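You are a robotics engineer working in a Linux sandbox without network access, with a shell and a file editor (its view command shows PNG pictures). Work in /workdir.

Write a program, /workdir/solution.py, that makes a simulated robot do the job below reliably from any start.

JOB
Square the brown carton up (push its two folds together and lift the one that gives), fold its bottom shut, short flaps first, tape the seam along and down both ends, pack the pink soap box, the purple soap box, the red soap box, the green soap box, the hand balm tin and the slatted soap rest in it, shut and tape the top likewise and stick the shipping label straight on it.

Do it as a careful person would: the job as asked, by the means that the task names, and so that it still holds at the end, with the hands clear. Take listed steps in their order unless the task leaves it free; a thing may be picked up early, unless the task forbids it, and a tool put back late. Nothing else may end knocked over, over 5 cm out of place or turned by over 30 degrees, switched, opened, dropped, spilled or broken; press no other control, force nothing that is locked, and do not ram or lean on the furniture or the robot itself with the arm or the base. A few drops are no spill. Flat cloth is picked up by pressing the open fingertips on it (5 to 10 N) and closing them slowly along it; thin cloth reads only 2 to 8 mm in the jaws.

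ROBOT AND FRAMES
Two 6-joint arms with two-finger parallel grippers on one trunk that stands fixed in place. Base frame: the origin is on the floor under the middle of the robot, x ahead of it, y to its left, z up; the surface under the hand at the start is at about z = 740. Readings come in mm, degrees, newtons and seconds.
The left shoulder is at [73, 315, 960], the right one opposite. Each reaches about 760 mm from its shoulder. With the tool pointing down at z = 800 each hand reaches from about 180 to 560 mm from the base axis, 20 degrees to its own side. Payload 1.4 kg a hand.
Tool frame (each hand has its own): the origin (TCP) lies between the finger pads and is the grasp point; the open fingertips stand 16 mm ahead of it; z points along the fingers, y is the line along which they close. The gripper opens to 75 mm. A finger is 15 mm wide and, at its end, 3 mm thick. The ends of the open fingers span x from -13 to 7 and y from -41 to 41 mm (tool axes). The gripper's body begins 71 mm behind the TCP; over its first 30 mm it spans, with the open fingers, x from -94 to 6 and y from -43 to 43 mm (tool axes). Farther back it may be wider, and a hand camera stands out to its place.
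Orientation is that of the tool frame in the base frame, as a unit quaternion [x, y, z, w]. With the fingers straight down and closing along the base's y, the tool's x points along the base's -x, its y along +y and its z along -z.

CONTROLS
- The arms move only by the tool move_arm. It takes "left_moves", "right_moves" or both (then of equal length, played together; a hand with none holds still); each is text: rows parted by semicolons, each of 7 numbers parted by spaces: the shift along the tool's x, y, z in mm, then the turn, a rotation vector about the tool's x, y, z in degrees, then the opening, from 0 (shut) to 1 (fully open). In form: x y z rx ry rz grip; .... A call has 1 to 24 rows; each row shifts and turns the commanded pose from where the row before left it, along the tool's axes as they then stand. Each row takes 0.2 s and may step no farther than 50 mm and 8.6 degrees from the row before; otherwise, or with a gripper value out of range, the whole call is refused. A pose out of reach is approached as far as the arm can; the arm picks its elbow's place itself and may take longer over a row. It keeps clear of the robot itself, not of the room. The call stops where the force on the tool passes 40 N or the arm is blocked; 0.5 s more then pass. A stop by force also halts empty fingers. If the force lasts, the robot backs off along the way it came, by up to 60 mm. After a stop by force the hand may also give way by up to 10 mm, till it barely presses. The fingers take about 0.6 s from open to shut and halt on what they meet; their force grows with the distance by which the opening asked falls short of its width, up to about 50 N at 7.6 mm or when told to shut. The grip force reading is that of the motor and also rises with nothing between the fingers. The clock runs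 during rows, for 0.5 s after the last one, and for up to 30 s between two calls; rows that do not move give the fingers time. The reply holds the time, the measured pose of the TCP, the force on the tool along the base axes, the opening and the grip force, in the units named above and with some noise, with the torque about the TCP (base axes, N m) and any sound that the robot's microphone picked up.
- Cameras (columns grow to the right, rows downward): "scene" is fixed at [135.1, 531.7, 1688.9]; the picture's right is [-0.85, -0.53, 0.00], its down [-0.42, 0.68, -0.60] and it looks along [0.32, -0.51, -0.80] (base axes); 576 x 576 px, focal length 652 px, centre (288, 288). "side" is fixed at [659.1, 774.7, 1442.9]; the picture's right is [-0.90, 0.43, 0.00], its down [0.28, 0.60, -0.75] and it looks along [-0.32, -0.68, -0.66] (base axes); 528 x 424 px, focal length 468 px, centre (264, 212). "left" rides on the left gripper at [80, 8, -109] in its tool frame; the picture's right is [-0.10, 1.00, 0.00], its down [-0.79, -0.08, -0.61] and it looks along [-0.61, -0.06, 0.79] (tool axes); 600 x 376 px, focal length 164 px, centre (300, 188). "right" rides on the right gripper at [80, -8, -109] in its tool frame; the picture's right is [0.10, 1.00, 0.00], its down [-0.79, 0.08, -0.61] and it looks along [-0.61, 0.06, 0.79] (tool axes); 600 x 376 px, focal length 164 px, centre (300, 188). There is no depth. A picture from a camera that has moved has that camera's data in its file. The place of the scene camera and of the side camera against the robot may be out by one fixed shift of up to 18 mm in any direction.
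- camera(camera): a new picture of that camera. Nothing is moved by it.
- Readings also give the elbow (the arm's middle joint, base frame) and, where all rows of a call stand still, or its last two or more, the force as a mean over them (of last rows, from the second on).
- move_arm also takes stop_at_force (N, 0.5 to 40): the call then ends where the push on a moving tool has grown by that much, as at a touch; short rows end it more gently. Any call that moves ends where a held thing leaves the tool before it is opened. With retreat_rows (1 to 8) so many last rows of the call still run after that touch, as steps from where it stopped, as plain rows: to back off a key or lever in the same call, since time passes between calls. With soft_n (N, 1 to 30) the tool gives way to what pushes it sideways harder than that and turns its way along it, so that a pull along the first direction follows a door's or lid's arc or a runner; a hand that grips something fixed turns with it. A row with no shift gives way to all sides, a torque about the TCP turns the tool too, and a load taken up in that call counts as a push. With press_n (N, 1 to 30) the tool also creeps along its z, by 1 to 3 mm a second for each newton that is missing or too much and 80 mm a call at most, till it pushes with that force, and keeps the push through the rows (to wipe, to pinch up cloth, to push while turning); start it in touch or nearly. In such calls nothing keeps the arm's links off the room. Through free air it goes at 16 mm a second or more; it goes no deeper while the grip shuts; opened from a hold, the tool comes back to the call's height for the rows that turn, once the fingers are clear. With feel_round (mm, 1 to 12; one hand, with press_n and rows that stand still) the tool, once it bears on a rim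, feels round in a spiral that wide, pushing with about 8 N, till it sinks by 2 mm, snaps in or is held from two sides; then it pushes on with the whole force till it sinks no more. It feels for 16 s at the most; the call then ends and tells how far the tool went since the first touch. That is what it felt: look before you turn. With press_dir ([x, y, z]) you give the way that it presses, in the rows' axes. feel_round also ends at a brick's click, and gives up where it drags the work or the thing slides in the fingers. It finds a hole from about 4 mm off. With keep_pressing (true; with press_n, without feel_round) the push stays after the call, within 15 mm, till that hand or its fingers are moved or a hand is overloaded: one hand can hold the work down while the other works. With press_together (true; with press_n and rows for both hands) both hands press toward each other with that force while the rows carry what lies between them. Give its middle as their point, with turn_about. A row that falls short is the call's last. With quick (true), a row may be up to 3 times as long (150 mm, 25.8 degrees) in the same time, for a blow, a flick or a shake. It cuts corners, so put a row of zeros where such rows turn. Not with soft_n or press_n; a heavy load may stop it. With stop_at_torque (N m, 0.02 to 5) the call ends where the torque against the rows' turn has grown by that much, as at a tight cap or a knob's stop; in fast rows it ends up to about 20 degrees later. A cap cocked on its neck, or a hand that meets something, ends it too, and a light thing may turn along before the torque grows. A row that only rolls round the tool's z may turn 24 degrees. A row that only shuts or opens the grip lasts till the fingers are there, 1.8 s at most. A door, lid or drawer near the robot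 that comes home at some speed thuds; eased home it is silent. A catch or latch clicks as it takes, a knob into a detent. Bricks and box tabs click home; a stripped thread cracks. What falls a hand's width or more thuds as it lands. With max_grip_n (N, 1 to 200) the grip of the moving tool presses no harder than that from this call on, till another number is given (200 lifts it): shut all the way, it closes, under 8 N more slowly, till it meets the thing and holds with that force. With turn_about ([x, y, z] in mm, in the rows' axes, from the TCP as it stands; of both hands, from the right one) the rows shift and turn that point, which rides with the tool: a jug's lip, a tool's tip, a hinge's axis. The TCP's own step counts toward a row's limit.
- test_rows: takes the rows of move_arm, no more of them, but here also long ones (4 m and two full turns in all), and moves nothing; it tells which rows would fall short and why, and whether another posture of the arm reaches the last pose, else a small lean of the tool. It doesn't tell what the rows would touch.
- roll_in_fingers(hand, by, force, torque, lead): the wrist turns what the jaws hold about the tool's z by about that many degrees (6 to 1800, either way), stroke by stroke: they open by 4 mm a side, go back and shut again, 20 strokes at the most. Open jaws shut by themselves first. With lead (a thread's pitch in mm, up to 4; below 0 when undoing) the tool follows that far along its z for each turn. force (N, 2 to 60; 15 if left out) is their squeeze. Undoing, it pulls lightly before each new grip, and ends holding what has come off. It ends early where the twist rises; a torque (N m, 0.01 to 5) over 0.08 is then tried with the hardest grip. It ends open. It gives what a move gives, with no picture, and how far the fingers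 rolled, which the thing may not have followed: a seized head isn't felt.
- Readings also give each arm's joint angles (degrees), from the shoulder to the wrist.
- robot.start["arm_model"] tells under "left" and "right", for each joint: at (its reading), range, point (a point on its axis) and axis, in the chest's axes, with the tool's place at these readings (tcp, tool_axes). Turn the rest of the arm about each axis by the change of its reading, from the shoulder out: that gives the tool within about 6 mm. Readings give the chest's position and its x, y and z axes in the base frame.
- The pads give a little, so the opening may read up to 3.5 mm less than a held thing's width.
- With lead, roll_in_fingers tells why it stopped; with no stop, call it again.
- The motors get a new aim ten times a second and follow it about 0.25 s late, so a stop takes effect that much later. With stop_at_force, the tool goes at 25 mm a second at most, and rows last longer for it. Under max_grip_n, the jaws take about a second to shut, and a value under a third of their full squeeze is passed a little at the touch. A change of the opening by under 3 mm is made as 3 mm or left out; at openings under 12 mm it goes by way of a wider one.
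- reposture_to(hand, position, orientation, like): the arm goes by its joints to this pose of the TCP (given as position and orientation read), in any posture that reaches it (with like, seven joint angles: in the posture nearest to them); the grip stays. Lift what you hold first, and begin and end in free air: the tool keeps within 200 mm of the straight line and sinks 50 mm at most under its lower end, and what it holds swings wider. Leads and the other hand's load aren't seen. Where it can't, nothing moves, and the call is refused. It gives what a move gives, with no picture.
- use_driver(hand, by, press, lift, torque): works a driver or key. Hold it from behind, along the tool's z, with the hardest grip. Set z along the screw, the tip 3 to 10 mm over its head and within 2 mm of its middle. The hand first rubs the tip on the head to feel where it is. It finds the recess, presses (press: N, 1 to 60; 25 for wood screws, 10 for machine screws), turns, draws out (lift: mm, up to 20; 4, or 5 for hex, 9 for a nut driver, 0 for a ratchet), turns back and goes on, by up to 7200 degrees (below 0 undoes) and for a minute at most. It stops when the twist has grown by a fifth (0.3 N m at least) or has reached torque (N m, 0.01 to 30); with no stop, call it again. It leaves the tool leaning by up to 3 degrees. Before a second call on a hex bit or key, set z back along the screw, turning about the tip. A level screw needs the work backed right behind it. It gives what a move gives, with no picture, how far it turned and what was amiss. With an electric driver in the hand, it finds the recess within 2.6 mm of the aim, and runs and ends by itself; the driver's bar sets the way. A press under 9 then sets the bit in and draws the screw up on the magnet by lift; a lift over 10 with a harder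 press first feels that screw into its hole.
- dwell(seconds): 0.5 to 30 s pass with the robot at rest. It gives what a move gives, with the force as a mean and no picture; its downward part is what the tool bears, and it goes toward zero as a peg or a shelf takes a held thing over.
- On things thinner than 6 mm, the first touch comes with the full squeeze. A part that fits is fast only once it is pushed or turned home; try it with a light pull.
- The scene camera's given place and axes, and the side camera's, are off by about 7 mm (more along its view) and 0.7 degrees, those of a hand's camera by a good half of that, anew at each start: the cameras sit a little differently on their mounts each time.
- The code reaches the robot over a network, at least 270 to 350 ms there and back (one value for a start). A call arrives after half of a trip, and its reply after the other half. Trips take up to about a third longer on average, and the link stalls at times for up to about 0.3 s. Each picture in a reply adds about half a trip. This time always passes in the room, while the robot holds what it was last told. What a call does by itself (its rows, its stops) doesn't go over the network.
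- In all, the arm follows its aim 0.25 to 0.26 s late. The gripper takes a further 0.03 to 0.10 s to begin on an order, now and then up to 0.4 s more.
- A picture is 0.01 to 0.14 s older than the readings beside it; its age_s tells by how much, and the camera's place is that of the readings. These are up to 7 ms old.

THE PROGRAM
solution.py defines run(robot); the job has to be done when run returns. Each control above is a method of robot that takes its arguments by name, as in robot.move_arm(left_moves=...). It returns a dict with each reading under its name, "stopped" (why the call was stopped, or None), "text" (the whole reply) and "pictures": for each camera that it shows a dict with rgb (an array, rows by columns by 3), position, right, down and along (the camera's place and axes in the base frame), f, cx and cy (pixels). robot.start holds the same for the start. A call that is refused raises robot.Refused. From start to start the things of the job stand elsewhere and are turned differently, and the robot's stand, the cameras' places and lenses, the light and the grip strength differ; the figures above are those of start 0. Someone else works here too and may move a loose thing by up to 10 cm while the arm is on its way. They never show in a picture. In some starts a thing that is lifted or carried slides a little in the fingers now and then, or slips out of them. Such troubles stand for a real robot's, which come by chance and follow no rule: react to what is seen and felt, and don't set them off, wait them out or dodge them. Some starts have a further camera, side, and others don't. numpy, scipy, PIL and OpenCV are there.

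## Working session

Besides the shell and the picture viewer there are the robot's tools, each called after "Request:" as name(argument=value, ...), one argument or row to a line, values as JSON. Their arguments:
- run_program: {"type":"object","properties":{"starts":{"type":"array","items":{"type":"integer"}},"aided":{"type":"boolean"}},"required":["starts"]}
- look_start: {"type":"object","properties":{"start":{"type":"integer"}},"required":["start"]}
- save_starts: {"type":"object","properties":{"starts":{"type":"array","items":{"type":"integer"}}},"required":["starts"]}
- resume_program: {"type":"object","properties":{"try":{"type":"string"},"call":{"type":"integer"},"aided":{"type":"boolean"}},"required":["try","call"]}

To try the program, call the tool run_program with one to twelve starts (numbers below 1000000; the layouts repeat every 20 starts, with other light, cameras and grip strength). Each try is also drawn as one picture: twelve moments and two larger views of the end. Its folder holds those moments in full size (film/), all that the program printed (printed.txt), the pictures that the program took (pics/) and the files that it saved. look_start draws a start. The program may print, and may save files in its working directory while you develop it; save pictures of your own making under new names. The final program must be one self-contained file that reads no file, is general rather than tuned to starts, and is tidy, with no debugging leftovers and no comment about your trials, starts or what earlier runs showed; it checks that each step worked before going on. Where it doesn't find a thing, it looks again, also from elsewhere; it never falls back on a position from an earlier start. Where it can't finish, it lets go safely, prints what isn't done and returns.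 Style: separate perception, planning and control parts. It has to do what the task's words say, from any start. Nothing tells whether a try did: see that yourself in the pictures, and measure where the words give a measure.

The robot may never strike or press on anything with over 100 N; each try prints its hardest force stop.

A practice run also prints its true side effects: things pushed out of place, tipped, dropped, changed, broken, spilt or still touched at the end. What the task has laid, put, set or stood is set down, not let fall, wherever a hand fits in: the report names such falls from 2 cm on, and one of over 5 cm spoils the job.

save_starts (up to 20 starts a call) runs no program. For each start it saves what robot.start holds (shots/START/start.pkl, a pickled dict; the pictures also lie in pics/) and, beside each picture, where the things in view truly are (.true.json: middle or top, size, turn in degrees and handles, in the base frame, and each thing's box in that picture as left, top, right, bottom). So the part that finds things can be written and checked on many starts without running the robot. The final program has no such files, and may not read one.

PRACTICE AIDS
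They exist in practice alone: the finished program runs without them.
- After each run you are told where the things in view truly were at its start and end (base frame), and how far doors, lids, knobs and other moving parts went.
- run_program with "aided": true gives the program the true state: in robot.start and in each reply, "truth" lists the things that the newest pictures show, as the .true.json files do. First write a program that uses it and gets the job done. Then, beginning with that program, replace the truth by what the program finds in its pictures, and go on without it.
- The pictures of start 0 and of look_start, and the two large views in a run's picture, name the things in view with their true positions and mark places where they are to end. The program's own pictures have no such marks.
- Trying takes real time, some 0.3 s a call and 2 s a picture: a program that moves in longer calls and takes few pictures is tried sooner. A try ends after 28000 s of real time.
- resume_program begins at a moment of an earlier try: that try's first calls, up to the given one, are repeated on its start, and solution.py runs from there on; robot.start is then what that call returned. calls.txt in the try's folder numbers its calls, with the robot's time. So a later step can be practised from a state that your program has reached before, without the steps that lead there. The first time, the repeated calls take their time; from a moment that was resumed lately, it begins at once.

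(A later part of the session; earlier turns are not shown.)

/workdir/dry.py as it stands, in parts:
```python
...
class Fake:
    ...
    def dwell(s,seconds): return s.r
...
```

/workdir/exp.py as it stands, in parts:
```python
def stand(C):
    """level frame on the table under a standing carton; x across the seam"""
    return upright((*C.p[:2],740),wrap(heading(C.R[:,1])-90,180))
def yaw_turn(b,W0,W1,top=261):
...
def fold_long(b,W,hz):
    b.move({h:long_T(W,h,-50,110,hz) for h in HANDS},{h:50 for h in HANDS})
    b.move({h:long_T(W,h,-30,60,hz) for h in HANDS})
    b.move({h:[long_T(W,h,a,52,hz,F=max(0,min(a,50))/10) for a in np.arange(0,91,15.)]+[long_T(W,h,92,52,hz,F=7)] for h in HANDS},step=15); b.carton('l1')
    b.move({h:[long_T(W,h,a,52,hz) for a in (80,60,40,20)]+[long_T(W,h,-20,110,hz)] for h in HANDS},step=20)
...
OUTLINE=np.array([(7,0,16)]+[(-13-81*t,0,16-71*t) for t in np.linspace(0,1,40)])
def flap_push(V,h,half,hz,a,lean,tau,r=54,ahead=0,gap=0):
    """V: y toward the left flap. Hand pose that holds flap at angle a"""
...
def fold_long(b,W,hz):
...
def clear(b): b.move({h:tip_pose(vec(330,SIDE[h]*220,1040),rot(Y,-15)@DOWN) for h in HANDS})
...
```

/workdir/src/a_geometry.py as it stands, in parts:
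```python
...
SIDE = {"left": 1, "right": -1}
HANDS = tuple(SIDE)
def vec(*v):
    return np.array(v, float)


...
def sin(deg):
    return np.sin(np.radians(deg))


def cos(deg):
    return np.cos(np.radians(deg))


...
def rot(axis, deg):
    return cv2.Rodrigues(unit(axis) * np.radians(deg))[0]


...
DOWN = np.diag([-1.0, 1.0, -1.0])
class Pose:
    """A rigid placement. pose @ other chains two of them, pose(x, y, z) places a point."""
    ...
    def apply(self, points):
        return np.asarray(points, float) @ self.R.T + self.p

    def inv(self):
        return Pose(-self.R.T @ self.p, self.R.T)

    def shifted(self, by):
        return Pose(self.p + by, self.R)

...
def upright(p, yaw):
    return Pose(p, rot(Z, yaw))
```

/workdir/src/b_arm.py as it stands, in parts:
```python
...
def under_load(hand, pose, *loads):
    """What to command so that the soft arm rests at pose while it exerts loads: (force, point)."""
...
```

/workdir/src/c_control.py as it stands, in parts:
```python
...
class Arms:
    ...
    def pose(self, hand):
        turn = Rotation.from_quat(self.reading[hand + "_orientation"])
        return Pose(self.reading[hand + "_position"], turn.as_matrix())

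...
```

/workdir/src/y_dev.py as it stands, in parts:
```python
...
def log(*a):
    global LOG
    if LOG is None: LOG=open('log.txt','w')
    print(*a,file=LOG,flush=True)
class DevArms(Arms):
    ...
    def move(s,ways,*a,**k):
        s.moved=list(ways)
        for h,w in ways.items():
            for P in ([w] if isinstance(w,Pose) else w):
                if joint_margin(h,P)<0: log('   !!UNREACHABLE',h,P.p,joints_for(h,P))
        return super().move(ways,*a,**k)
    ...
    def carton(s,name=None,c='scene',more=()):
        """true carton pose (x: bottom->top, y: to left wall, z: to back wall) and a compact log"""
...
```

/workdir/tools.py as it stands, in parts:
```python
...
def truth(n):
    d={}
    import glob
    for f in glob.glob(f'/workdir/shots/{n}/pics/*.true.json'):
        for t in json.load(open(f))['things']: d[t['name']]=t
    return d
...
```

```bash
cd /workdir; ./lg; ./sh s1 b l20 l40 c=4 s=0.8
```

```text
/workdir/runs/029_start3
[1] r t=90.7 p=[ 400.1 -130.3 1042.2] e=[ 0.2 -0.5 -0.5] r=[-0.1 0.4 0.1] F=[ 1.2 0.6 -0.9] w=39.6
[2] l t=94.0 p=[ 367.2 180. 1000.8] e=[-3.2 0.6 -0.5] r=[ 0. -0. 0.2] F=[-0.6 0.7 -1. ] w=49.9
[2] r t=94.0 p=[ 368.5 -189.1 1000.4] e=[-1.9 0.3 -0.9] r=[0.5 0.3 0.4] F=[3.1 0.6 0.8] w=49.5
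[3] l t=95.1 p=[367.3 163.3 987.6] e=[-3.1 -1.1 1.3] r=[-0.3 -0. -0.2] F=[1.1 0.3 0.7] w=49.9
[3] r t=95.1 p=[ 367.5 -173.8 985.4] e=[-2.9 0.6 -0.9] r=[0.5 0.1 0.6] F=[ 1. -0.1 0.6] w=49.5
[4] l t=98.6 p=[367.3 93. 976.7] e=[-4.8 14.5 -1.1] r=[ 3.9 -0. 0.9] F=[-1.8 4.6 1. ] w=49.9
[4] r t=98.6 p=[ 368.4 -103.4 977.1] e=[ -3.6 -14.8 -0.7] r=[-3.6 0.1 -1.1] F=[ 1.2 -3.5 2.7] w=49.5
 [5] carton s40 p=[374.5 -9.5 871.2] yaw=0.7 th=0 roll=0 res=2 BBF=-8 LBF=23 LW=88 RBF=26
[6] l t=101.9 p=[367.4 67.1 907.5] e=[ -0.9 -10.5 3.9] r=[-3.3 -0.1 -0.4] F=[-2.7 -1.4 2.6] w=49.9
[6] r t=101.9 p=[369.6 -77.5 907.5] e=[1.2 9.9 3.8] r=[ 2.9 -0.3 1. ] F=[-2.5 0.8 2.3] w=49.5
 [7] carton s1 p=[375.9 -9.3 871.2] yaw=0.7 th=90 roll=-0 res=2 LBF=131 LW=88 RBF=131
[8] l t=105.3 p=[ 366.8 129. 1044.7] e=[-3.6 -1.6 -1.5] r=[-0.2 0.2 0.1] F=[-0.3 0.1 -1.2] w=49.9
[8] r t=105.3 p=[ 369.2 -139.4 1044.3] e=[-1.2 1.2 -1.9] r=[0.2 0.5 0.3] F=[ 0.1 -0.1 -0.8] w=49.5
 [10] carton a p=[375.8 -9.6 871.3] yaw=0.4 th=90 roll=-0 res=2 BBF=-8 LBF=70 LW=88 RBF=69
opts [(np.float64(5.9), 'left', -1, np.float64(79.63935824633148), -90, -30), (np.float64(-19.1), 'right', -1, np.float64(79.63935824633148), 90, 0), (np.float64(-22.0), 'right', -1, np.float64(79.63935824633148), -90, 0), (np.float64(-24.5
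 [17] carton b p=[349.2 24.1 871.4] yaw=75.1 th=90 roll=-0 res=3 BBF=-8 BTF=1 FBF=-2 LBF=70 LW=87 RBF=69
[18] l t=126.8 p=[ 383.6 177. 1007.2] e=[-2.9 -1. -0.7] r=[-0. 0. -0.3] F=[-2.1 -0.2 -1. ] w=49.5
[18] r t=126.8 p=[ 308.3 -129. 1009. ] e=[-0.4 -1.2 0.6] r=[ 0. 0.4 -0.1] F=[-1.3 -0.6 -0.8] w=49.5
[19] l t=127.8 p=[379.4 161.4 987. ] e=[-2.7 -0.2 -0.9] r=[-0.1 0.1 -0.4] F=[2.7 0.6 1.9] w=49.5
[19] r t=127.8 p=[ 310.6 -113.1 990.4] e=[-2.5 -1.7 2. ] r=[0.2 0.4 0.2] F=[-0.1 -0.7 0.7] w=49.5
[20] l t=130.9 p=[362.5 108.8 989.3] e=[ 0.2 13.5 0. ] r=[ 2.9 -1.2 0.6] F=[ 1.7 10.3 10. ] w=49.5
[20] r t=130.9 p=[328.8 -60.8 991.5] e=[ -5.4 -17.7 -1. ] r=[-3.5 0.9 -1. ] F=[ -1.4 -10.3 6.5] w=49.5
 [21] carton l20 p=[348. 20.5 871.2] yaw=75.8 th=90 roll=-0 res=0 BBF=7 FBF=7 LBF=70 LW=90 RBF=69
[22] l t=133.3 p=[362.9 115.2 979.6] e=[ 4.8 34.5 2.9] r=[ 8.9 -3.5 2.5] F=[-1.1 2.4 2.6] w=49.5
[22] r t=133.3 p=[326.9 -63.1 984.8] e=[ -8.2 -32.4 6.1] r=[-6.8 0.8 -1.5] F=[-1.1 -3.2 1.3] w=49.5
 TEXT[22] ['stopped in row 4 (right hand): the force on the tool passed its limit at 41 N (the readings are from after the stop); the commanded pose is now the measured one']
 [23] carton l40 p=[348.5 22.1 871.3] yaw=75.6 th=90 roll=0 res=1 BBF=7 FBF=6 LBF=70 LW=90 RBF=69
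[24] l t=135.8 p=[360.2 115. 967.9] e=[ 1.6 42.9 35.4] r=[ 9.3 -10.9 1.3] F=[-0.3 2.4 1.6] w=49.5
[24] r t=135.8 p=[318.9 -67.6 967.7] e=[-10.7 -40.5 39.8] r=[-10.2 1.4 0.4] F=[-2.4 -2.6 -0.3] w=49.5
 TEXT[24] ['stopped in row 6 (right hand): the force on the tool passed its limit at 48 N (the readings are from after the stop); the commanded pose is now the measured one']
 [25] carton l90 p=[348. 20.5 871.2] yaw=75.2 th=90 roll=0 res=1 BBF=7 FBF=6 LBF=70 LW=90 RBF=69
[26] l t=137.7 p=[355.9 120.9 958. ] e=[-21.1 -21.4 -44.2] r=[-0.3 14.8 1.3] F=[1.1 1.9 0.6] w=49.5
[26] r t=137.7 p=[314.2 -66.4 956.8] e=[ -3.8 26.4 -45.8] r=[ 6.1 0.6 -0.6] F=[-2. -2.9 1.7] w=49.5
 TEXT[26] ['stopped in row 3 (right hand): the force on the tool passed its limit at 62 N (the readings are from after the stop); the commanded pose is now the measured one']
 [27] carton c p=[347. 22. 871.6] yaw=75.3 th=90 roll=0 res=0 BBF=6 FBF=6 LBF=70 LW=90 RBF=70
```

View /workdir/tmp/a.png

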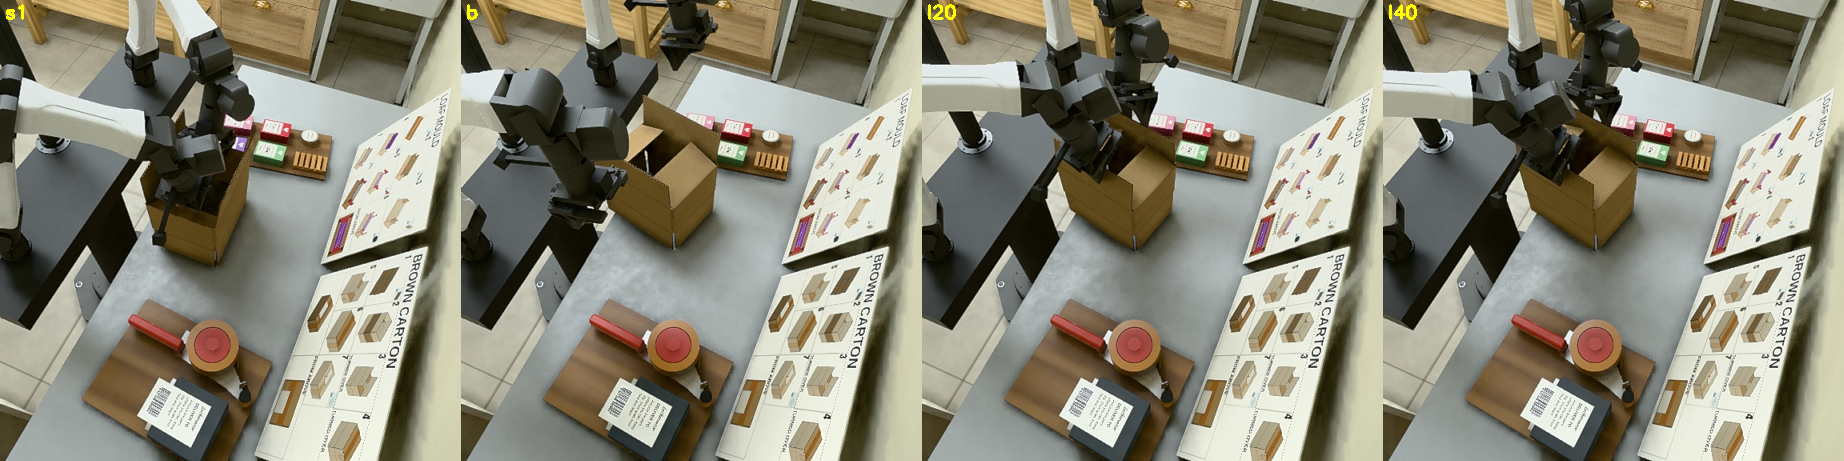

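```bash
cd /workdir
cat > exp0.py <<'E'
def run(robot):
    b=DevArms(robot); b.verbose=False
    W=upright((375.8,-9.6,740),0); hz=177.5
    W=W.shifted(Y*4.6)
    lean=lambda a:np.interp(a,(25,60,120,170),(12,30,30,5))
    T=lambda h,a,tau=.35,**k:flap_push(W,h,111.7,hz,a,lean(a),tau,**k)
    def cycle(top,hold,name):
        b.move({h:[T(h,a) for a in np.linspace(60,top,6)] for h in HANDS},step=15); b.carton(name+'in')
        if hold: b.dwell(hold); b.carton(name+'held')
        b.move({h:[T(h,a,0) for a in np.linspace(top-15,50,5)] for h in HANDS},step=25); b.carton(name+'out')
    cycle(125,0,'a'); cycle(125,0,'b'); cycle(125,25,'c'); b.dwell(20); b.carton('c2')
    cycle(145,0,'d'); cycle(160,0,'e')
E
cat lib1.py exp0.py > exp.py; ./mk; python3 dry.py 29 8; sed -n 76,82p runs/029_start3/calls.txt
```

```text
min arm gap (0, 118.1) min joint margin (12, 105.5) time 119.5
76 99.0 s camera
77 101.9 s move_arm
78 102.2 s camera
79 105.3 s move_arm
80 108.5 s move_arm
81 108.9 s camera
82 112.8 s move_arm
```

```bash
cd /workdir; sed -i 's/(25,60,120,170),(12,30,30,5)/(25,60,120,160),(12,30,30,14)/' exp0.py; cat lib1.py exp0.py > exp.py; ./mk; python3 dry.py 29 8
```

```text
min arm gap (22, 118.3) min joint margin (12, 105.5) time 119.3
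```

Request:
resume_program(
  try="029_start3",
  call=79,
  aided=true,
)

```text
start 3: the program ran to its end; ended at 181 s after 24 calls; force stops 0; side effects: none; picture: runs/030_start3/film.png
truly, at the start (base frame, mm): pink soap box middle [342.0, 325.0, 766.0], turned -79.0 degrees; brown carton inside top [344.0, 58.0, 823.0], turned -88.0 degrees; purple soap box middle [355.0, 236.0, 766.0], turned -81.0 degrees; red soap box middle [454.0, 340.0, 766.0], turned -83.0 degrees; green soap box middle [467.0, 251.0, 766.0], turned -85.0 degrees; hand balm tin middle [553.0, 356.0, 763.0], turned -82.0 degrees; slatted soap rest middle [581.0, 267.0, 760.0], turned 8.0 degrees; shipping label middle [521.0, -464.0, 826.0], turned -95.0 degrees; brown carton back bottom flap middle [302.0, -103.0, 751.0], turned to 0.0 degrees (shut 90.0, open 0.0); brown carton back wall middle [394.0, -100.0, 751.0], turned to 178.0 degrees (shut 90.0, open 0.0); brown carton front bottom flap middle [297.0, 57.0, 742.0], turned to 0.0 degrees (shut 90.0, open 0.0); brown carton left bottom flap middle [300.0, 87.0, 748.0], turned to 0.0 degrees (shut 90.0, open 0.0); brown carton right wall middle [395.0, -130.0, 745.0], turned to 2.0 degrees (shut 90.0, open 0.0); order board middle [460.0, 296.0, 745.0], turned -82.0 degrees; brown carton left wall middle [388.0, 90.0, 748.0], turned to 2.0 degrees (shut 90.0, open 0.0); brown carton back top flap middle [485.0, -97.0, 751.0], turned to 0.0 degrees (shut 90.0, open 0.0)
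truly, at the end (base frame, mm): brown carton middle [294.0, -9.0, 871.0], turned -90.0 degrees; pink soap box middle [342.0, 325.0, 766.0], turned -79.0 degrees; brown carton inside top [375.0, -9.0, 916.0], turned -90.0 degrees; purple soap box middle [355.0, 236.0, 766.0], turned -81.0 degrees; red soap box middle [454.0, 340.0, 766.0], turned -83.0 degrees; green soap box middle [467.0, 251.0, 766.0], turned -85.0 degrees; hand balm tin middle [553.0, 356.0, 763.0], turned -82.0 degrees; slatted soap rest middle [581.0, 267.0, 760.0], turned 8.0 degrees; shipping label middle [521.0, -464.0, 826.0], turned -95.0 degrees; brown carton right bottom flap middle [377.0, -85.0, 908.0], turned to 104.0 degrees (shut 90.0, open 0.0); brown carton left bottom flap middle [373.0, 60.0, 909.0], turned to 103.5 degrees (shut 90.0, open 0.0); brown carton right wall middle [376.0, -124.0, 871.0], turned to 87.5 degrees (shut 90.0, open 0.0); brown carton left wall middle [375.0, 100.0, 871.0], turned to 87.5 degrees (shut 90.0, open 0.0); brown carton back bottom flap middle [462.0, -15.0, 962.0], turned to -7.6 degrees (shut 90.0, open 0.0); brown carton front bottom flap middle [294.0, -9.0, 963.0], turned to 0.6 degrees (shut 90.0, open 0.0); brown carton back wall middle [457.0, -15.0, 871.0], turned to 92.5 degrees (shut 90.0, open 0.0)
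truly, parts that move: brown carton back bottom flap turns from 90 (shut) to 0 (open) degrees: 0 at the start, -7.6 to 0 on the way, -7.6 at the end; brown carton back wall turns from 90 (shut) to 0 (open) degrees: 178 at the start, 91.9 to 178 on the way, 92.5 at the end; brown carton front bottom flap turns from 90 (shut) to 0 (open) degrees: 0 at the start, 0 to 0.7 on the way, 0.6 at the end; brown carton left bottom flap turns from 90 (shut) to 0 (open) degrees: 0 at the start, 0 to 166.3 on the way, 103.5 at the end; brown carton right wall turns from 90 (shut) to 0 (open) degrees: 2 at the start, 2 to 88.1 on the way, 87.5 at the end; brown carton left wall turns from 90 (shut) to 0 (open) degrees: 2 at the start, 2 to 88.1 on the way, 87.5 at the end; brown carton back top flap turns from 90 (shut) to 0 (open) degrees: 0 at the start, 0 to 0 on the way, 0 at the end; brown carton right bottom flap turns from 90 (shut) to 0 (open) degrees: -0 at the start, -0 to 165.3 on the way, 104 at the end
```

```bash
cd /workdir; ./lg
```

```text
/workdir/runs/030_start3
 [2] carton ain p=[375.8 -9.6 871.2] yaw=0.4 th=90 roll=-0 res=2 LBF=131 LW=88 RBF=131
 [4] carton aout p=[375.6 -10. 871.3] yaw=0.1 th=90 roll=0 res=2 BBF=-8 LBF=84 LW=88 RBF=73
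 [6] carton bin p=[375.8 -9.8 871.2] yaw=0.3 th=90 roll=-0 res=3 LBF=132 LW=88 RBF=131
 [8] carton bout p=[375.5 -11. 871.2] yaw=0.0 th=90 roll=0 res=2 BBF=-8 LBF=85 LW=88 RBF=75
 [10] carton cin p=[375.7 -10.8 871.2] yaw=0.2 th=90 roll=-0 res=3 LBF=133 LW=88 RBF=132
 [12] carton cheld p=[375.7 -10.8 871.2] yaw=0.2 th=90 roll=-0 res=3 LBF=134 LW=88 RBF=134
 [14] carton cout p=[375.8 -12.2 871.3] yaw=-0.3 th=90 roll=0 res=2 BBF=-8 LBF=87 LW=88 RBF=81
 [16] carton c2 p=[375.8 -12.2 871.3] yaw=-0.3 th=90 roll=0 res=2 BBF=-8 LBF=87 LW=88 RBF=81
 [18] carton din p=[375.2 -12.5 871.2] yaw=0.2 th=0 roll=0 res=3 LBF=155 LW=88 RBF=150
 [20] carton dout p=[375.4 -12.5 871.3] yaw=-0.2 th=90 roll=0 res=2 BBF=-8 LBF=96 LW=88 RBF=96
 [22] carton ein p=[375.2 -11.8 872. ] yaw=0.2 th=90 roll=-0 res=3 LBF=166 LW=88 RBF=165
 [24] carton eout p=[375.5 -12. 871.2] yaw=-0.6 th=0 roll=0 res=2 BBF=-8 LBF=104 LW=88 RBF=104
```

```bash
cd /workdir; python3 - <<'E'
s=open('exp0.py').read()
s=s.replace("if hold: b.dwell(hold); b.carton(name+'held')","for _ in range(hold): b.dwell(30)")
s=s[:s.index("    cycle(125,0,'a')")]+"    cycle(118,1,'a'); cycle(118,1,'b'); cycle(118,3,'c'); cycle(118,0,'d'); cycle(118,0,'e')\n"
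open('exp0.py','w').write(s)
E
cat lib1.py exp0.py > exp.py; ./mk; python3 dry.py 29 8
```

```text
min arm gap (33, 107.9) min joint margin (12, 105.5) time 117.5
```

Request:
resume_program(
  try="029_start3",
  call=79,
  aided=true,
)

```text
start 3: the program ran to its end; ended at 286 s after 25 calls; force stops 0; side effects: none; picture: runs/031_start3/film.png
truly, at the start (base frame, mm): pink soap box middle [342.0, 325.0, 766.0], turned -79.0 degrees; brown carton inside top [344.0, 58.0, 823.0], turned -88.0 degrees; purple soap box middle [355.0, 236.0, 766.0], turned -81.0 degrees; red soap box middle [454.0, 340.0, 766.0], turned -83.0 degrees; green soap box middle [467.0, 251.0, 766.0], turned -85.0 degrees; hand balm tin middle [553.0, 356.0, 763.0], turned -82.0 degrees; slatted soap rest middle [581.0, 267.0, 760.0], turned 8.0 degrees; shipping label middle [521.0, -464.0, 826.0], turned -95.0 degrees; brown carton back bottom flap middle [302.0, -103.0, 751.0], turned to 0.0 degrees (shut 90.0, open 0.0); brown carton back wall middle [394.0, -100.0, 751.0], turned to 178.0 degrees (shut 90.0, open 0.0); brown carton front bottom flap middle [297.0, 57.0, 742.0], turned to 0.0 degrees (shut 90.0, open 0.0); brown carton left bottom flap middle [300.0, 87.0, 748.0], turned to 0.0 degrees (shut 90.0, open 0.0); brown carton right wall middle [395.0, -130.0, 745.0], turned to 2.0 degrees (shut 90.0, open 0.0); order board middle [460.0, 296.0, 745.0], turned -82.0 degrees; brown carton left wall middle [388.0, 90.0, 748.0], turned to 2.0 degrees (shut 90.0, open 0.0); brown carton back top flap middle [485.0, -97.0, 751.0], turned to 0.0 degrees (shut 90.0, open 0.0)
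truly, at the end (base frame, mm): brown carton middle [294.0, -9.0, 871.0], turned -89.0 degrees; pink soap box middle [342.0, 325.0, 766.0], turned -79.0 degrees; brown carton inside top [375.0, -8.0, 916.0], turned -89.0 degrees; purple soap box middle [355.0, 236.0, 766.0], turned -81.0 degrees; red soap box middle [454.0, 340.0, 766.0], turned -83.0 degrees; green soap box middle [467.0, 251.0, 766.0], turned -85.0 degrees; hand balm tin middle [553.0, 356.0, 763.0], turned -82.0 degrees; slatted soap rest middle [581.0, 267.0, 760.0], turned 8.0 degrees; shipping label middle [521.0, -464.0, 826.0], turned -95.0 degrees; brown carton right bottom flap middle [378.0, -84.0, 928.0], turned to 75.4 degrees (shut 90.0, open 0.0); brown carton left bottom flap middle [373.0, 60.0, 921.0], turned to 85.7 degrees (shut 90.0, open 0.0); brown carton right wall middle [377.0, -123.0, 871.0], turned to 87.6 degrees (shut 90.0, open 0.0); brown carton left wall middle [375.0, 100.0, 871.0], turned to 87.6 degrees (shut 90.0, open 0.0); brown carton back bottom flap middle [463.0, -14.0, 962.0], turned to -7.6 degrees (shut 90.0, open 0.0); brown carton front bottom flap middle [294.0, -9.0, 963.0], turned to 0.6 degrees (shut 90.0, open 0.0); brown carton back wall middle [457.0, -14.0, 871.0], turned to 92.4 degrees (shut 90.0, open 0.0)
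truly, parts that move: brown carton back bottom flap turns from 90 (shut) to 0 (open) degrees: 0 at the start, -7.6 to 0 on the way, -7.6 at the end; brown carton back wall turns from 90 (shut) to 0 (open) degrees: 178 at the start, 92.2 to 178 on the way, 92.4 at the end; brown carton front bottom flap turns from 90 (shut) to 0 (open) degrees: 0 at the start, 0 to 0.7 on the way, 0.6 at the end; brown carton left bottom flap turns from 90 (shut) to 0 (open) degrees: 0 at the start, 0 to 127 on the way, 85.7 at the end; brown carton right wall turns from 90 (shut) to 0 (open) degrees: 2 at the start, 2 to 87.8 on the way, 87.6 at the end; brown carton left wall turns from 90 (shut) to 0 (open) degrees: 2 at the start, 2 to 87.8 on the way, 87.6 at the end; brown carton back top flap turns from 90 (shut) to 0 (open) degrees: 0 at the start, 0 to 0 on the way, 0 at the end; brown carton right bottom flap turns from 90 (shut) to 0 (open) degrees: 69.4 at the start, 69.4 to 127.1 on the way, 75.4 at the end
```

```bash
cd /workdir; ./lg
```

```text
/workdir/runs/031_start3
 [2] carton ain p=[375.6 -9.8 871.3] yaw=0.2 th=90 roll=-0 res=2 BBF=-8 LBF=126 LW=88 RBF=125
 [5] carton aout p=[375.6 -10. 871.3] yaw=0.1 th=90 roll=0 res=2 BBF=-8 LBF=78 LW=88 RBF=74
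 [7] carton bin p=[375.6 -10. 871.3] yaw=0.1 th=90 roll=0 res=2 BBF=-8 LBF=127 LW=88 RBF=125
 [10] carton bout p=[375.7 -10.7 871.3] yaw=0.0 th=90 roll=0 res=2 BBF=-8 LBF=84 LW=88 RBF=74
 [12] carton cin p=[375.5 -10.3 871.3] yaw=0.0 th=90 roll=-0 res=2 BBF=-8 LBF=126 LW=88 RBF=126
 [17] carton cout p=[375.5 -11.2 871.3] yaw=-0.1 th=90 roll=0 res=3 BBF=-8 LBF=85 LW=88 RBF=75
 [19] carton din p=[375.5 -11.5 871.2] yaw=-0.1 th=0 roll=0 res=2 BBF=-8 LBF=125 LW=88 RBF=126
 [21] carton dout p=[375.8 -11.5 871.3] yaw=-0.3 th=90 roll=0 res=2 BBF=-8 LBF=85 LW=88 RBF=75
 [23] carton ein p=[375.8 -11.5 871.3] yaw=-0.3 th=90 roll=0 res=2 BBF=-8 LBF=126 LW=88 RBF=125
 [25] carton eout p=[375.6 -11.5 871.3] yaw=-0.4 th=90 roll=0 res=2 BBF=-8 LBF=86 LW=88 RBF=75
```

```bash
cd /workdir
cat > exp0.py <<'E'
def run(robot):
    b=DevArms(robot); b.verbose=False
    b.move({h:b.aim[h].shifted(Z*50) for h in HANDS})
    clear(b); C=b.carton('a'); W=stand(C) if C else upright((375,-12,740),0)
    W1=upright((340,20,740),80)
    yaw_turn(b,W,W1); clear(b)
    C=b.carton('b'); W=stand(C) if C else W1; b.verbose=True
    fold_long(b,W,181.5); b.carton('c')
    clear(b); b.carton('d')
E
cat lib1.py exp0.py > exp.py; ./mk; python3 dry.py 30 20; sed -n 98,100p runs/030_start3/calls.txt; python3 -c "
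from tools import *
for k,v in truth(3).items():
    if 'flap' in k or 'soap' in k or 'tin' in k or 'inside' in k: print(k,v.get('size'))"
```

```text
opts [(np.float64(5.8), 'left', -1, np.float64(80.0), -90, -30), (np.float64(-18.6), 'right', -1, np.float64(80.0), 90, 0), (np.float64(-22.3), 'right', -1, np.float64(80.0), -90, 0), (np.float64(-24.5), 'right', -1, np.float64(80.0), 90, 15)]
min arm gap (38, 182.6) min joint margin (7, 176.8) time 196.0
98 174.0 s move_arm
99 174.3 s camera
100 177.7 s move_arm
pink soap box [54.0, 82.0, 31.0]
brown carton inside [208.0, 148.0]
purple soap box [54.0, 82.0, 31.0]
red soap box [54.0, 82.0, 31.0]
green soap box [54.0, 82.0, 31.0]
hand balm tin [49.0, 49.0, 24.0]
slatted soap rest [90.0, 52.0, 19.0]
brown carton back bottom flap None
brown carton front bottom flap None
brown carton left bottom flap None
brown carton back top flap None
```

Request:
resume_program(
  try="030_start3",
  call=99,
  aided=true,
)

```text
start 3: the program ran to its end; ended at 215 s after 22 calls; force stops 1, the hardest at 48 N; side effects: none; picture: runs/032_start3/film.png
truly, at the start (base frame, mm): pink soap box middle [342.0, 325.0, 766.0], turned -79.0 degrees; brown carton inside top [344.0, 58.0, 823.0], turned -88.0 degrees; purple soap box middle [355.0, 236.0, 766.0], turned -81.0 degrees; red soap box middle [454.0, 340.0, 766.0], turned -83.0 degrees; green soap box middle [467.0, 251.0, 766.0], turned -85.0 degrees; hand balm tin middle [553.0, 356.0, 763.0], turned -82.0 degrees; slatted soap rest middle [581.0, 267.0, 760.0], turned 8.0 degrees; shipping label middle [521.0, -464.0, 826.0], turned -95.0 degrees; brown carton back bottom flap middle [302.0, -103.0, 751.0], turned to 0.0 degrees (shut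 90.0, open 0.0); brown carton back wall middle [394.0, -100.0, 751.0], turned to 178.0 degrees (shut 90.0, open 0.0); brown carton front bottom flap middle [297.0, 57.0, 742.0], turned to 0.0 degrees (shut 90.0, open 0.0); brown carton left bottom flap middle [300.0, 87.0, 748.0], turned to 0.0 degrees (shut 90.0, open 0.0); brown carton right wall middle [395.0, -130.0, 745.0], turned to 2.0 degrees (shut 90.0, open 0.0); order board middle [460.0, 296.0, 745.0], turned -82.0 degrees; brown carton left wall middle [388.0, 90.0, 748.0], turned to 2.0 degrees (shut 90.0, open 0.0); brown carton back top flap middle [485.0, -97.0, 751.0], turned to 0.0 degrees (shut 90.0, open 0.0)
truly, at the end (base frame, mm): brown carton middle [329.0, -59.0, 871.0], turned -13.0 degrees; pink soap box middle [342.0, 325.0, 766.0], turned -79.0 degrees; brown carton inside top [348.0, 20.0, 916.0], turned -13.0 degrees; purple soap box middle [355.0, 236.0, 766.0], turned -81.0 degrees; red soap box middle [454.0, 340.0, 766.0], turned -83.0 degrees; green soap box middle [467.0, 251.0, 766.0], turned -85.0 degrees; hand balm tin middle [553.0, 356.0, 763.0], turned -82.0 degrees; slatted soap rest middle [581.0, 267.0, 760.0], turned 8.0 degrees; shipping label middle [521.0, -464.0, 826.0], turned -95.0 degrees; brown carton back bottom flap middle [372.0, 97.0, 963.0], turned to 2.8 degrees (shut 90.0, open 0.0); brown carton front bottom flap middle [330.0, -56.0, 963.0], turned to 5.6 degrees (shut 90.0, open 0.0); brown carton back wall middle [372.0, 98.0, 871.0], turned to 92.1 degrees (shut 90.0, open 0.0); brown carton left bottom flap middle [281.0, 35.0, 920.0], turned to 87.2 degrees (shut 90.0, open 0.0); brown carton left wall middle [242.0, 46.0, 871.0], turned to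 87.9 degrees (shut 90.0, open 0.0); brown carton right bottom flap middle [421.0, 4.0, 921.0], turned to 85.5 degrees (shut 90.0, open 0.0); brown carton back top flap middle [372.0, 98.0, 780.0], turned to 0.7 degrees (shut 90.0, open 0.0)
truly, parts that move: brown carton back bottom flap turns from 90 (shut) to 0 (open) degrees: 0 at the start, -7.6 to 17.1 on the way, 2.8 at the end; brown carton back wall turns from 90 (shut) to 0 (open) degrees: 178 at the start, 91.1 to 178 on the way, 92.1 at the end; brown carton front bottom flap turns from 90 (shut) to 0 (open) degrees: 0 at the start, -2.6 to 14.7 on the way, 5.6 at the end; brown carton left bottom flap turns from 90 (shut) to 0 (open) degrees: 0 at the start, 0 to 155 on the way, 87.2 at the end; brown carton right wall turns from 90 (shut) to 0 (open) degrees: 2 at the start, 2 to 88.4 on the way, 87.9 at the end; brown carton left wall turns from 90 (shut) to 0 (open) degrees: 2 at the start, 2 to 88.4 on the way, 87.9 at the end; brown carton back top flap turns from 90 (shut) to 0 (open) degrees: 0 at the start, 0 to 3.8 on the way, 0.7 at the end; brown carton right bottom flap turns from 90 (shut) to 0 (open) degrees: 69.4 at the start, 69.4 to 149.7 on the way, 85.5 at the end
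```

```bash
cd /workdir; ./lg;  ./sh b l40 l90 d c=4 s=0.8
```

```text
/workdir/runs/032_start3
 [3] carton a p=[375.5 -12.1 871.4] yaw=0.0 th=90 roll=0 res=3 BBF=-8 LBF=96 LW=88 RBF=96
opts [(np.float64(5.8), 'left', -1, np.float64(79.99192150585736), -90, -30), (np.float64(-18.6), 'right', -1, np.float64(79.99192150585736), 90, 0), (np.float64(-22.2), 'right', -1, np.float64(79.99192150585736), -90, 0), (np.float64(-24.5
 [10] carton b p=[349.8 25.7 871.4] yaw=76.0 th=90 roll=-0 res=2 BBF=-8 BTF=1 FBF=-1 LBF=89 LW=88 RBF=86
[11] l t=197.0 p=[ 386.1 180.5 1008.1] e=[1.4 0.4 0.2] r=[ 0.7 -0.4 0.3] F=[ 0.7 -0.5 1.6] w=49.5
[11] r t=197.0 p=[ 312. -129. 1007.7] e=[ 0.4 -2.1 -0.7] r=[-0.5 0.1 -0.2] F=[-1.5 -1.5 -0.5] w=49.5
[12] l t=198.1 p=[381.4 163.4 987. ] e=[ 0.9 -0.2 -0.9] r=[ 0.5 -0. 0.2] F=[ 1.6 -0.7 0.9] w=49.5
[12] r t=198.1 p=[ 315.5 -111.1 989.8] e=[-0.3 -0.7 1.4] r=[-0.4 -0. 0.1] F=[ 0. -0.3 0.4] w=49.5
[13] l t=201.2 p=[366.1 104.7 987.4] e=[ 4.2 7.6 -1.9] r=[ 2.1 -0.7 1.1] F=[-1. 3.3 -0.7] w=49.5
[13] r t=201.2 p=[331.4 -50.9 990.3] e=[-4.4 -9. -2.1] r=[-2.3 0.9 -0.6] F=[-1.5 -5.1 2.1] w=49.5
 [14] carton l20 p=[349.8 22. 871.3] yaw=76.5 th=90 roll=-0 res=2 BBF=12 FBF=13 LBF=88 LW=88 RBF=86
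[15] l t=203.6 p=[365.6 103.1 970.1] e=[ 7.7 20.7 -6.6] r=[ 6.3 -1.6 2.2] F=[0.7 8.8 1.1] w=49.5
[15] r t=203.6 p=[325.1 -53.2 968.1] e=[-11.4 -23.9 -10.6] r=[-6.4 2.7 -1. ] F=[ 1.1 -6.5 3.8] w=49.5
 [16] carton l40 p=[349.8 22. 871.3] yaw=76.5 th=90 roll=-0 res=2 BBF=17 FBF=14 LBF=88 LW=88 RBF=86
[17] l t=206.5 p=[367.5 122.4 932.2] e=[ 9.2 48.5 -0.2] r=[13.1 -3.1 2.5] F=[-0.6 4.5 3.6] w=49.5
[17] r t=206.5 p=[316.4 -58. 934.7] e=[-14.6 -32.3 6.8] r=[-6.5 2.8 -0.9] F=[-2.2 -6. 6.2] w=49.5
 TEXT[17] ['stopped in row 8 (right hand): the force on the tool passed its limit at 48 N (the readings are from after the stop); the commanded pose is now the measured one']
 [18] carton l90 p=[350.5 25.9 871.4] yaw=75.8 th=90 roll=0 res=1 BBF=15 BTF=4 FBF=15 FTF=-2 LBF=88 RBF=86
[19] l t=209.8 p=[375.3 136.5 999.5] e=[-0.4 -7.7 -2.7] r=[-2.2 0.7 -0.1] F=[ 0.8 0.4 -1. ] w=49.5
[19] r t=209.8 p=[322.2 -88.8 998.7] e=[ 1.8 2.9 -3.9] r=[ 0.4 -0.1 0.1] F=[-0.4 0.3 -1.8] w=49.5
 [20] carton c p=[350.8 19.8 871.3] yaw=75.9 th=90 roll=-0 res=2 BBF=3 FBF=6 LBF=87 LW=88 RBF=86
[21] l t=214.0 p=[ 326.7 216.6 1051. ] e=[ 0.8 -3.4 -4.5] r=[-2.6 0.5 -0.7] F=[-1.8 -0.4 -1.6] w=49.5
[21] r t=214.0 p=[ 326. -216.6 1051.8] e=[ 0.1 3.4 -3.7] r=[ 0.7 -0.1 0.3] F=[-1.2 0.1 -1.7] w=49.5
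 [22] carton d p=[350.8 19.4 871.4] yaw=75.7 th=90 roll=-0 res=2 BBF=3 FBF=6 LBF=87 LW=88 RBF=86
```

```bash
cd /workdir
cat >> lib1.py <<'E'
def flap_angle(V,h,half,hz,pose):
    p=V.inv().apply(pose.apply(OUTLINE)); u,v=half-SIDE[h]*p[:,1],p[:,2]-hz; rad=np.hypot(u,v)
    ang=np.degrees(np.arctan2(u,v)+np.arcsin(3.5/rad)); ok=rad<=max(81,rad.min()); i=np.argmax(np.where(ok,ang,-999))
    return ang[i],rad[i]
def flap_pose(V,h,half,hz,a,lean,F,r=56,ahead=0,gap=0):
    s=SIDE[h]; R=V.R@rot(Y,-ahead)@rot(X,-s*lean)@rot(Z,-s*90)@DOWN
    out=V.R@vec(0,s*cos(a),sin(a)); along=V.R@vec(0,-s*sin(a),cos(a))
    pts=(OUTLINE-(-3,0,16))@R.T; rad=pts@along+r
    i=np.argmin(np.where(rad<=81,pts@out,1e9))
    tip=V(0,s*half,hz)+r*along+(3.5+gap-pts[i]@out)*out
    return under_load(h,Pose(tip-R@vec(-3,0,16),R),(-F*out,tip+pts[i]))
def fold_pair(b,V,half,hz,top,lean,ahead,Fmax=13):
    T=lambda h,a,F=0,**k:flap_pose(V,h,half,hz,a,lean(a),F,ahead=ahead(h,a),**k)
    b.move({h:T(h,0,gap=45).shifted(Z*15) for h in HANDS},{h:50 for h in HANDS})
    b.move({h:T(h,0,gap=22) for h in HANDS})
    a,F=0,3
    for i in range(20):
        goal=min(a+(14 if a<45 else 22),top)
        b.move({h:[T(h,(a+goal)/2,F),T(h,goal,F)] for h in HANDS},step=15)
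        m=np.array([flap_angle(V,h,half,hz,b.pose(h)) for h in HANDS]); a=m[:,0].mean()
        log(f'goal {goal:.0f} F {F:.1f} meas',m.ravel()); b.carton()
        F=np.clip(F+.4*np.radians(goal-a)*m[:,1].mean(),0,Fmax)
        if a>top-4 or (F>=Fmax and a>top-15): break
    return T
def fold_long(b,W,hz):
    T=fold_pair(b,W@upright((0,0,0),-90),81.7,hz,100,lambda a:np.interp(a,(20,60),(27,45)),lambda h,a:(h=='left')*np.interp(a,(20,80),(16,0)))
    b.move({h:[T(h,a) for a in (75,55,35)]+[T(h,20,gap=40)] for h in HANDS},step=25)
E
cat > exp0.py <<'E'
def run(robot):
    b=DevArms(robot); b.verbose=False
    C=b.carton('b'); W=stand(C) if C else upright((350,25,740),76)
    fold_long(b,W,181.5); b.carton('c')
    clear(b); b.carton('d')
E
cat lib1.py exp0.py > exp.py; ./mk; python3 dry.py 32 10 | tail -4; sed -n 108,110p runs/032_start3/calls.txt
```

```text
goal 69 F 0.3 meas [69.4 46.8 69.4 46.7]
goal 91 F 0.2 meas [91.7 49.  91.9 48.8]
goal 100 F 0.1 meas [100.1  50.3 100.2  50.3]
min arm gap (27, 198.5) min joint margin (7, 202.9) time 202.9
108 192.9 s move_arm
109 193.2 s camera
110 197.0 s move_arm
```

Request:
resume_program(
  try="032_start3",
  call=109,
  aided=true,
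)

```text
start 3: the program ran to its end; ended at 225 s after 27 calls; force stops 2, the hardest at 52 N; side effects: none; picture: runs/033_start3/film.png
truly, at the start (base frame, mm): pink soap box middle [342.0, 325.0, 766.0], turned -79.0 degrees; brown carton inside top [344.0, 58.0, 823.0], turned -88.0 degrees; purple soap box middle [355.0, 236.0, 766.0], turned -81.0 degrees; red soap box middle [454.0, 340.0, 766.0], turned -83.0 degrees; green soap box middle [467.0, 251.0, 766.0], turned -85.0 degrees; hand balm tin middle [553.0, 356.0, 763.0], turned -82.0 degrees; slatted soap rest middle [581.0, 267.0, 760.0], turned 8.0 degrees; shipping label middle [521.0, -464.0, 826.0], turned -95.0 degrees; brown carton back bottom flap middle [302.0, -103.0, 751.0], turned to 0.0 degrees (shut 90.0, open 0.0); brown carton back wall middle [394.0, -100.0, 751.0], turned to 178.0 degrees (shut 90.0, open 0.0); brown carton front bottom flap middle [297.0, 57.0, 742.0], turned to 0.0 degrees (shut 90.0, open 0.0); brown carton left bottom flap middle [300.0, 87.0, 748.0], turned to 0.0 degrees (shut 90.0, open 0.0); brown carton right wall middle [395.0, -130.0, 745.0], turned to 2.0 degrees (shut 90.0, open 0.0); order board middle [460.0, 296.0, 745.0], turned -82.0 degrees; brown carton left wall middle [388.0, 90.0, 748.0], turned to 2.0 degrees (shut 90.0, open 0.0); brown carton back top flap middle [485.0, -97.0, 751.0], turned to 0.0 degrees (shut 90.0, open 0.0)
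truly, at the end (base frame, mm): brown carton middle [330.0, -58.0, 871.0], turned -13.0 degrees; pink soap box middle [342.0, 325.0, 766.0], turned -79.0 degrees; brown carton inside top [349.0, 22.0, 916.0], turned -13.0 degrees; purple soap box middle [355.0, 236.0, 766.0], turned -81.0 degrees; red soap box middle [454.0, 340.0, 766.0], turned -83.0 degrees; green soap box middle [467.0, 251.0, 766.0], turned -85.0 degrees; hand balm tin middle [553.0, 356.0, 763.0], turned -82.0 degrees; slatted soap rest middle [581.0, 267.0, 760.0], turned 8.0 degrees; shipping label middle [521.0, -464.0, 826.0], turned -95.0 degrees; brown carton back bottom flap middle [372.0, 96.0, 963.0], turned to 6.2 degrees (shut 90.0, open 0.0); brown carton front bottom flap middle [331.0, -53.0, 962.0], turned to 7.5 degrees (shut 90.0, open 0.0); brown carton back wall middle [373.0, 100.0, 871.0], turned to 91.8 degrees (shut 90.0, open 0.0); brown carton left bottom flap middle [282.0, 37.0, 920.0], turned to 86.9 degrees (shut 90.0, open 0.0); brown carton left wall middle [243.0, 47.0, 871.0], turned to 88.2 degrees (shut 90.0, open 0.0); brown carton right bottom flap middle [421.0, 6.0, 922.0], turned to 85.2 degrees (shut 90.0, open 0.0); brown carton back top flap middle [372.0, 99.0, 780.0], turned to 1.1 degrees (shut 90.0, open 0.0)
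truly, parts that move: brown carton back bottom flap turns from 90 (shut) to 0 (open) degrees: 0 at the start, -7.6 to 21.8 on the way, 6.2 at the end; brown carton back wall turns from 90 (shut) to 0 (open) degrees: 178 at the start, 91.5 to 178 on the way, 91.8 at the end; brown carton front bottom flap turns from 90 (shut) to 0 (open) degrees: 0 at the start, -2.6 to 19.6 on the way, 7.5 at the end; brown carton left bottom flap turns from 90 (shut) to 0 (open) degrees: 0 at the start, 0 to 95.7 on the way, 86.9 at the end; brown carton right wall turns from 90 (shut) to 0 (open) degrees: 2 at the start, 2 to 88.5 on the way, 88.2 at the end; brown carton left wall turns from 90 (shut) to 0 (open) degrees: 2 at the start, 2 to 88.5 on the way, 88.2 at the end; brown carton back top flap turns from 90 (shut) to 0 (open) degrees: 0 at the start, 0 to 4.6 on the way, 1.1 at the end; brown carton right bottom flap turns from 90 (shut) to 0 (open) degrees: 96.5 at the start, 85.2 to 96.5 on the way, 85.2 at the end
```

```bash
cd /workdir; ./lg
```

```text
/workdir/runs/033_start3
 [1] carton b p=[349.8 25.7 871.4] yaw=76.0 th=90 roll=-0 res=2 BBF=-8 BTF=1 FBF=-1 LBF=89 LW=88 RBF=86
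goal 14 F 3.0 meas [16.4 79.9 14.4 78.5]
 [5] carton p=[347. 17. 871.2] yaw=76.4 th=90 roll=-0 res=2 BBF=2 FBF=10 LBF=88 LW=88 RBF=86
goal 29 F 2.2 meas [26.9 59.7 22.1 58.4]
 [7] carton p=[347.5 19.3 871.3] yaw=75.8 th=90 roll=0 res=1 BBF=12 FBF=14 LBF=88 LW=88 RBF=86
goal 38 F 4.2 meas [32.7 52. 24.9 46.9]
 [9] carton p=[347.5 19.3 871.3] yaw=75.8 th=90 roll=0 res=1 BBF=15 FBF=14 LBF=88 LW=88 RBF=86
goal 43 F 7.6 meas [37.9 47.8 27.8 39. ]
 [11] carton p=[347.5 18.9 871.3] yaw=75.8 th=90 roll=0 res=2 BBF=18 FBF=15 LBF=88 LW=88 RBF=86
goal 47 F 10.6 meas [43.4 42.2 30.6 31.3]
 [13] carton p=[347.5 18.3 871.3] yaw=75.8 th=90 roll=0 res=1 BBF=21 FBF=15 LBF=88 LW=88 RBF=86
goal 51 F 13.0 meas [49.6 36.5 35.8 23.8]
 [15] carton p=[347. 18. 871.3] yaw=75.7 th=90 roll=0 res=2 BBF=22 FBF=16 LBF=88 LW=88 RBF=86
goal 57 F 13.0 meas [54.2 30.4 43.2 17.1]
 [17] carton p=[347.3 18. 871.3] yaw=75.5 th=90 roll=0 res=2 BBF=20 FBF=15 LBF=88 LW=88 RBF=86
goal 71 F 13.0 meas [83.7 16.7 73.1 13.1]
 [19] carton p=[348. 21.1 871.4] yaw=75.6 th=90 roll=-0 res=2 BBF=15 BTF=3 FBF=15 FTF=-2 LBF=88 RBF=86
 TEXT[20] ['stopped in row 3 (right hand): the force on the tool passed its limit at 48 N (the readings are from after the stop); the commanded pose is now the measured one']
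goal 100 F 12.2 meas [94.5 8.5 67.8 13. ]
 [21] carton p=[348.5 23.9 871.4] yaw=75.4 th=90 roll=0 res=2 BBF=16 BTF=5 FBF=15 FTF=-3 LBF=88 RBF=86
 TEXT[22] ['stopped in row 4 (right hand): the force on the tool passed its limit at 52 N (the readings are from after the stop); the commanded pose is now the measured one']
goal 100 F 13.0 meas [180.4 5.4 120.9 9.2]
 [23] carton p=[348.5 23.1 871.4] yaw=75.4 th=90 roll=-0 res=2 BBF=18 BTF=4 FBF=20 FTF=-3 LBF=88 RBF=86
 [25] carton c p=[351.5 21. 871.2] yaw=75.9 th=90 roll=-0 res=2 BBF=6 FBF=8 LBF=87 LW=88 RBF=85
 [27] carton d p=[351.7 20.8 871.4] yaw=75.7 th=90 roll=-0 res=2 BBF=6 BTF=1 FBF=8 LBF=87 LW=88 RBF=85
```

```bash
cd /workdir; cat >> lib1.py <<'E'
def fold_pair(b,V,half,hz,angles,lean,ahead,r=62,most=42):
    T=lambda h,a,**k:flap_pose(V,h,half,hz,a,lean(a),0,r=r,ahead=ahead(h,a),**k)
    b.move({h:T(h,0,gap=45).shifted(Z*15) for h in HANDS},{h:50 for h in HANDS})
    b.move({h:T(h,0,gap=22) for h in HANDS})
    lead={h:np.zeros(3) for h in HANDS}; last=0
    tip=lambda P:P(-8,0,16)
    for a in angles:
        lead={h:rot(V.R[:,0],SIDE[h]*(a-last))@lead[h] for h in HANDS}
        b.move({h:[T(h,x).shifted(lead[h]) for x in np.linspace(last,a,3)[1:]] for h in HANDS},step=15); last=a
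        m=np.array([flap_angle(V,h,half,hz,b.pose(h)) for h in HANDS])
        log(f'goal {a:.0f} meas',m.ravel(),*[V.R.T@lead[h] for h in HANDS]); b.carton()
        for h in HANDS:
            lead[h]=lead[h]+(tip(T(h,a))-tip(b.pose(h)))
            lead[h]*=min(1,most/np.linalg.norm(lead[h]))
    return T
def fold_long(b,W,hz):
    T=fold_pair(b,W@upright((0,0,0),-90),81.7,hz,(15,27,35,42,55,70,85,97),lambda a:np.interp(a,(30,65),(27,45)),lambda h,a:(h=='left')*np.interp(a,(20,80),(16,0)))
    b.move({h:[T(h,a) for a in (75,55,35)]+[T(h,20,gap=40)] for h in HANDS},step=25)
E
cat lib1.py exp0.py > exp.py; ./mk; python3 dry.py 32 10 | tail -1
```

```text
min arm gap (15, 199.5) min joint margin (7, 203.7) time 203.7
```

Request:
resume_program(
  try="032_start3",
  call=109,
  aided=true,
)

```text
start 3: the program ran to its end; ended at 222 s after 23 calls; force stops 0; side effects: none; picture: runs/034_start3/film.png
truly, at the start (base frame, mm): pink soap box middle [342.0, 325.0, 766.0], turned -79.0 degrees; brown carton inside top [344.0, 58.0, 823.0], turned -88.0 degrees; purple soap box middle [355.0, 236.0, 766.0], turned -81.0 degrees; red soap box middle [454.0, 340.0, 766.0], turned -83.0 degrees; green soap box middle [467.0, 251.0, 766.0], turned -85.0 degrees; hand balm tin middle [553.0, 356.0, 763.0], turned -82.0 degrees; slatted soap rest middle [581.0, 267.0, 760.0], turned 8.0 degrees; shipping label middle [521.0, -464.0, 826.0], turned -95.0 degrees; brown carton back bottom flap middle [302.0, -103.0, 751.0], turned to 0.0 degrees (shut 90.0, open 0.0); brown carton back wall middle [394.0, -100.0, 751.0], turned to 178.0 degrees (shut 90.0, open 0.0); brown carton front bottom flap middle [297.0, 57.0, 742.0], turned to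 0.0 degrees (shut 90.0, open 0.0); brown carton left bottom flap middle [300.0, 87.0, 748.0], turned to 0.0 degrees (shut 90.0, open 0.0); brown carton right wall middle [395.0, -130.0, 745.0], turned to 2.0 degrees (shut 90.0, open 0.0); order board middle [460.0, 296.0, 745.0], turned -82.0 degrees; brown carton left wall middle [388.0, 90.0, 748.0], turned to 2.0 degrees (shut 90.0, open 0.0); brown carton back top flap middle [485.0, -97.0, 751.0], turned to 0.0 degrees (shut 90.0, open 0.0)
truly, at the end (base frame, mm): brown carton middle [331.0, -72.0, 871.0], turned -10.0 degrees; pink soap box middle [342.0, 325.0, 766.0], turned -79.0 degrees; brown carton inside top [346.0, 8.0, 916.0], turned -10.0 degrees; purple soap box middle [355.0, 236.0, 766.0], turned -81.0 degrees; red soap box middle [454.0, 340.0, 766.0], turned -83.0 degrees; green soap box middle [467.0, 251.0, 766.0], turned -85.0 degrees; hand balm tin middle [553.0, 356.0, 763.0], turned -82.0 degrees; slatted soap rest middle [581.0, 267.0, 760.0], turned 8.0 degrees; shipping label middle [521.0, -464.0, 826.0], turned -95.0 degrees; brown carton back bottom flap middle [359.0, 61.0, 952.0], turned to 43.1 degrees (shut 90.0, open 0.0); brown carton front bottom flap middle [337.0, -41.0, 948.0], turned to 50.7 degrees (shut 90.0, open 0.0); brown carton back wall middle [364.0, 88.0, 871.0], turned to 91.3 degrees (shut 90.0, open 0.0); brown carton left bottom flap middle [277.0, 20.0, 920.0], turned to 88.2 degrees (shut 90.0, open 0.0); brown carton right bottom flap middle [418.0, -4.0, 920.0], turned to 87.8 degrees (shut 90.0, open 0.0); brown carton left wall middle [238.0, 28.0, 871.0], turned to 88.7 degrees (shut 90.0, open 0.0); brown carton back top flap middle [364.0, 89.0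, 780.0], turned to -0.9 degrees (shut 90.0, open 0.0)
truly, parts that move: brown carton back bottom flap turns from 90 (shut) to 0 (open) degrees: 0 at the start, -7.6 to 80.5 on the way, 43.1 at the end; brown carton back wall turns from 90 (shut) to 0 (open) degrees: 178 at the start, 90.9 to 178 on the way, 91.3 at the end; brown carton front bottom flap turns from 90 (shut) to 0 (open) degrees: 0 at the start, -1.3 to 90.6 on the way, 50.7 at the end; brown carton left bottom flap turns from 90 (shut) to 0 (open) degrees: 0 at the start, 0 to 95.9 on the way, 88.2 at the end; brown carton right wall turns from 90 (shut) to 0 (open) degrees: 2 at the start, 2 to 89.1 on the way, 88.7 at the end; brown carton left wall turns from 90 (shut) to 0 (open) degrees: 2 at the start, 2 to 89.1 on the way, 88.7 at the end; brown carton back top flap turns from 90 (shut) to 0 (open) degrees: 0 at the start, -0.9 to 1 on the way, -0.9 at the end; brown carton right bottom flap turns from 90 (shut) to 0 (open) degrees: 85.8 at the start, 85.8 to 93.3 on the way, 87.8 at the end
```

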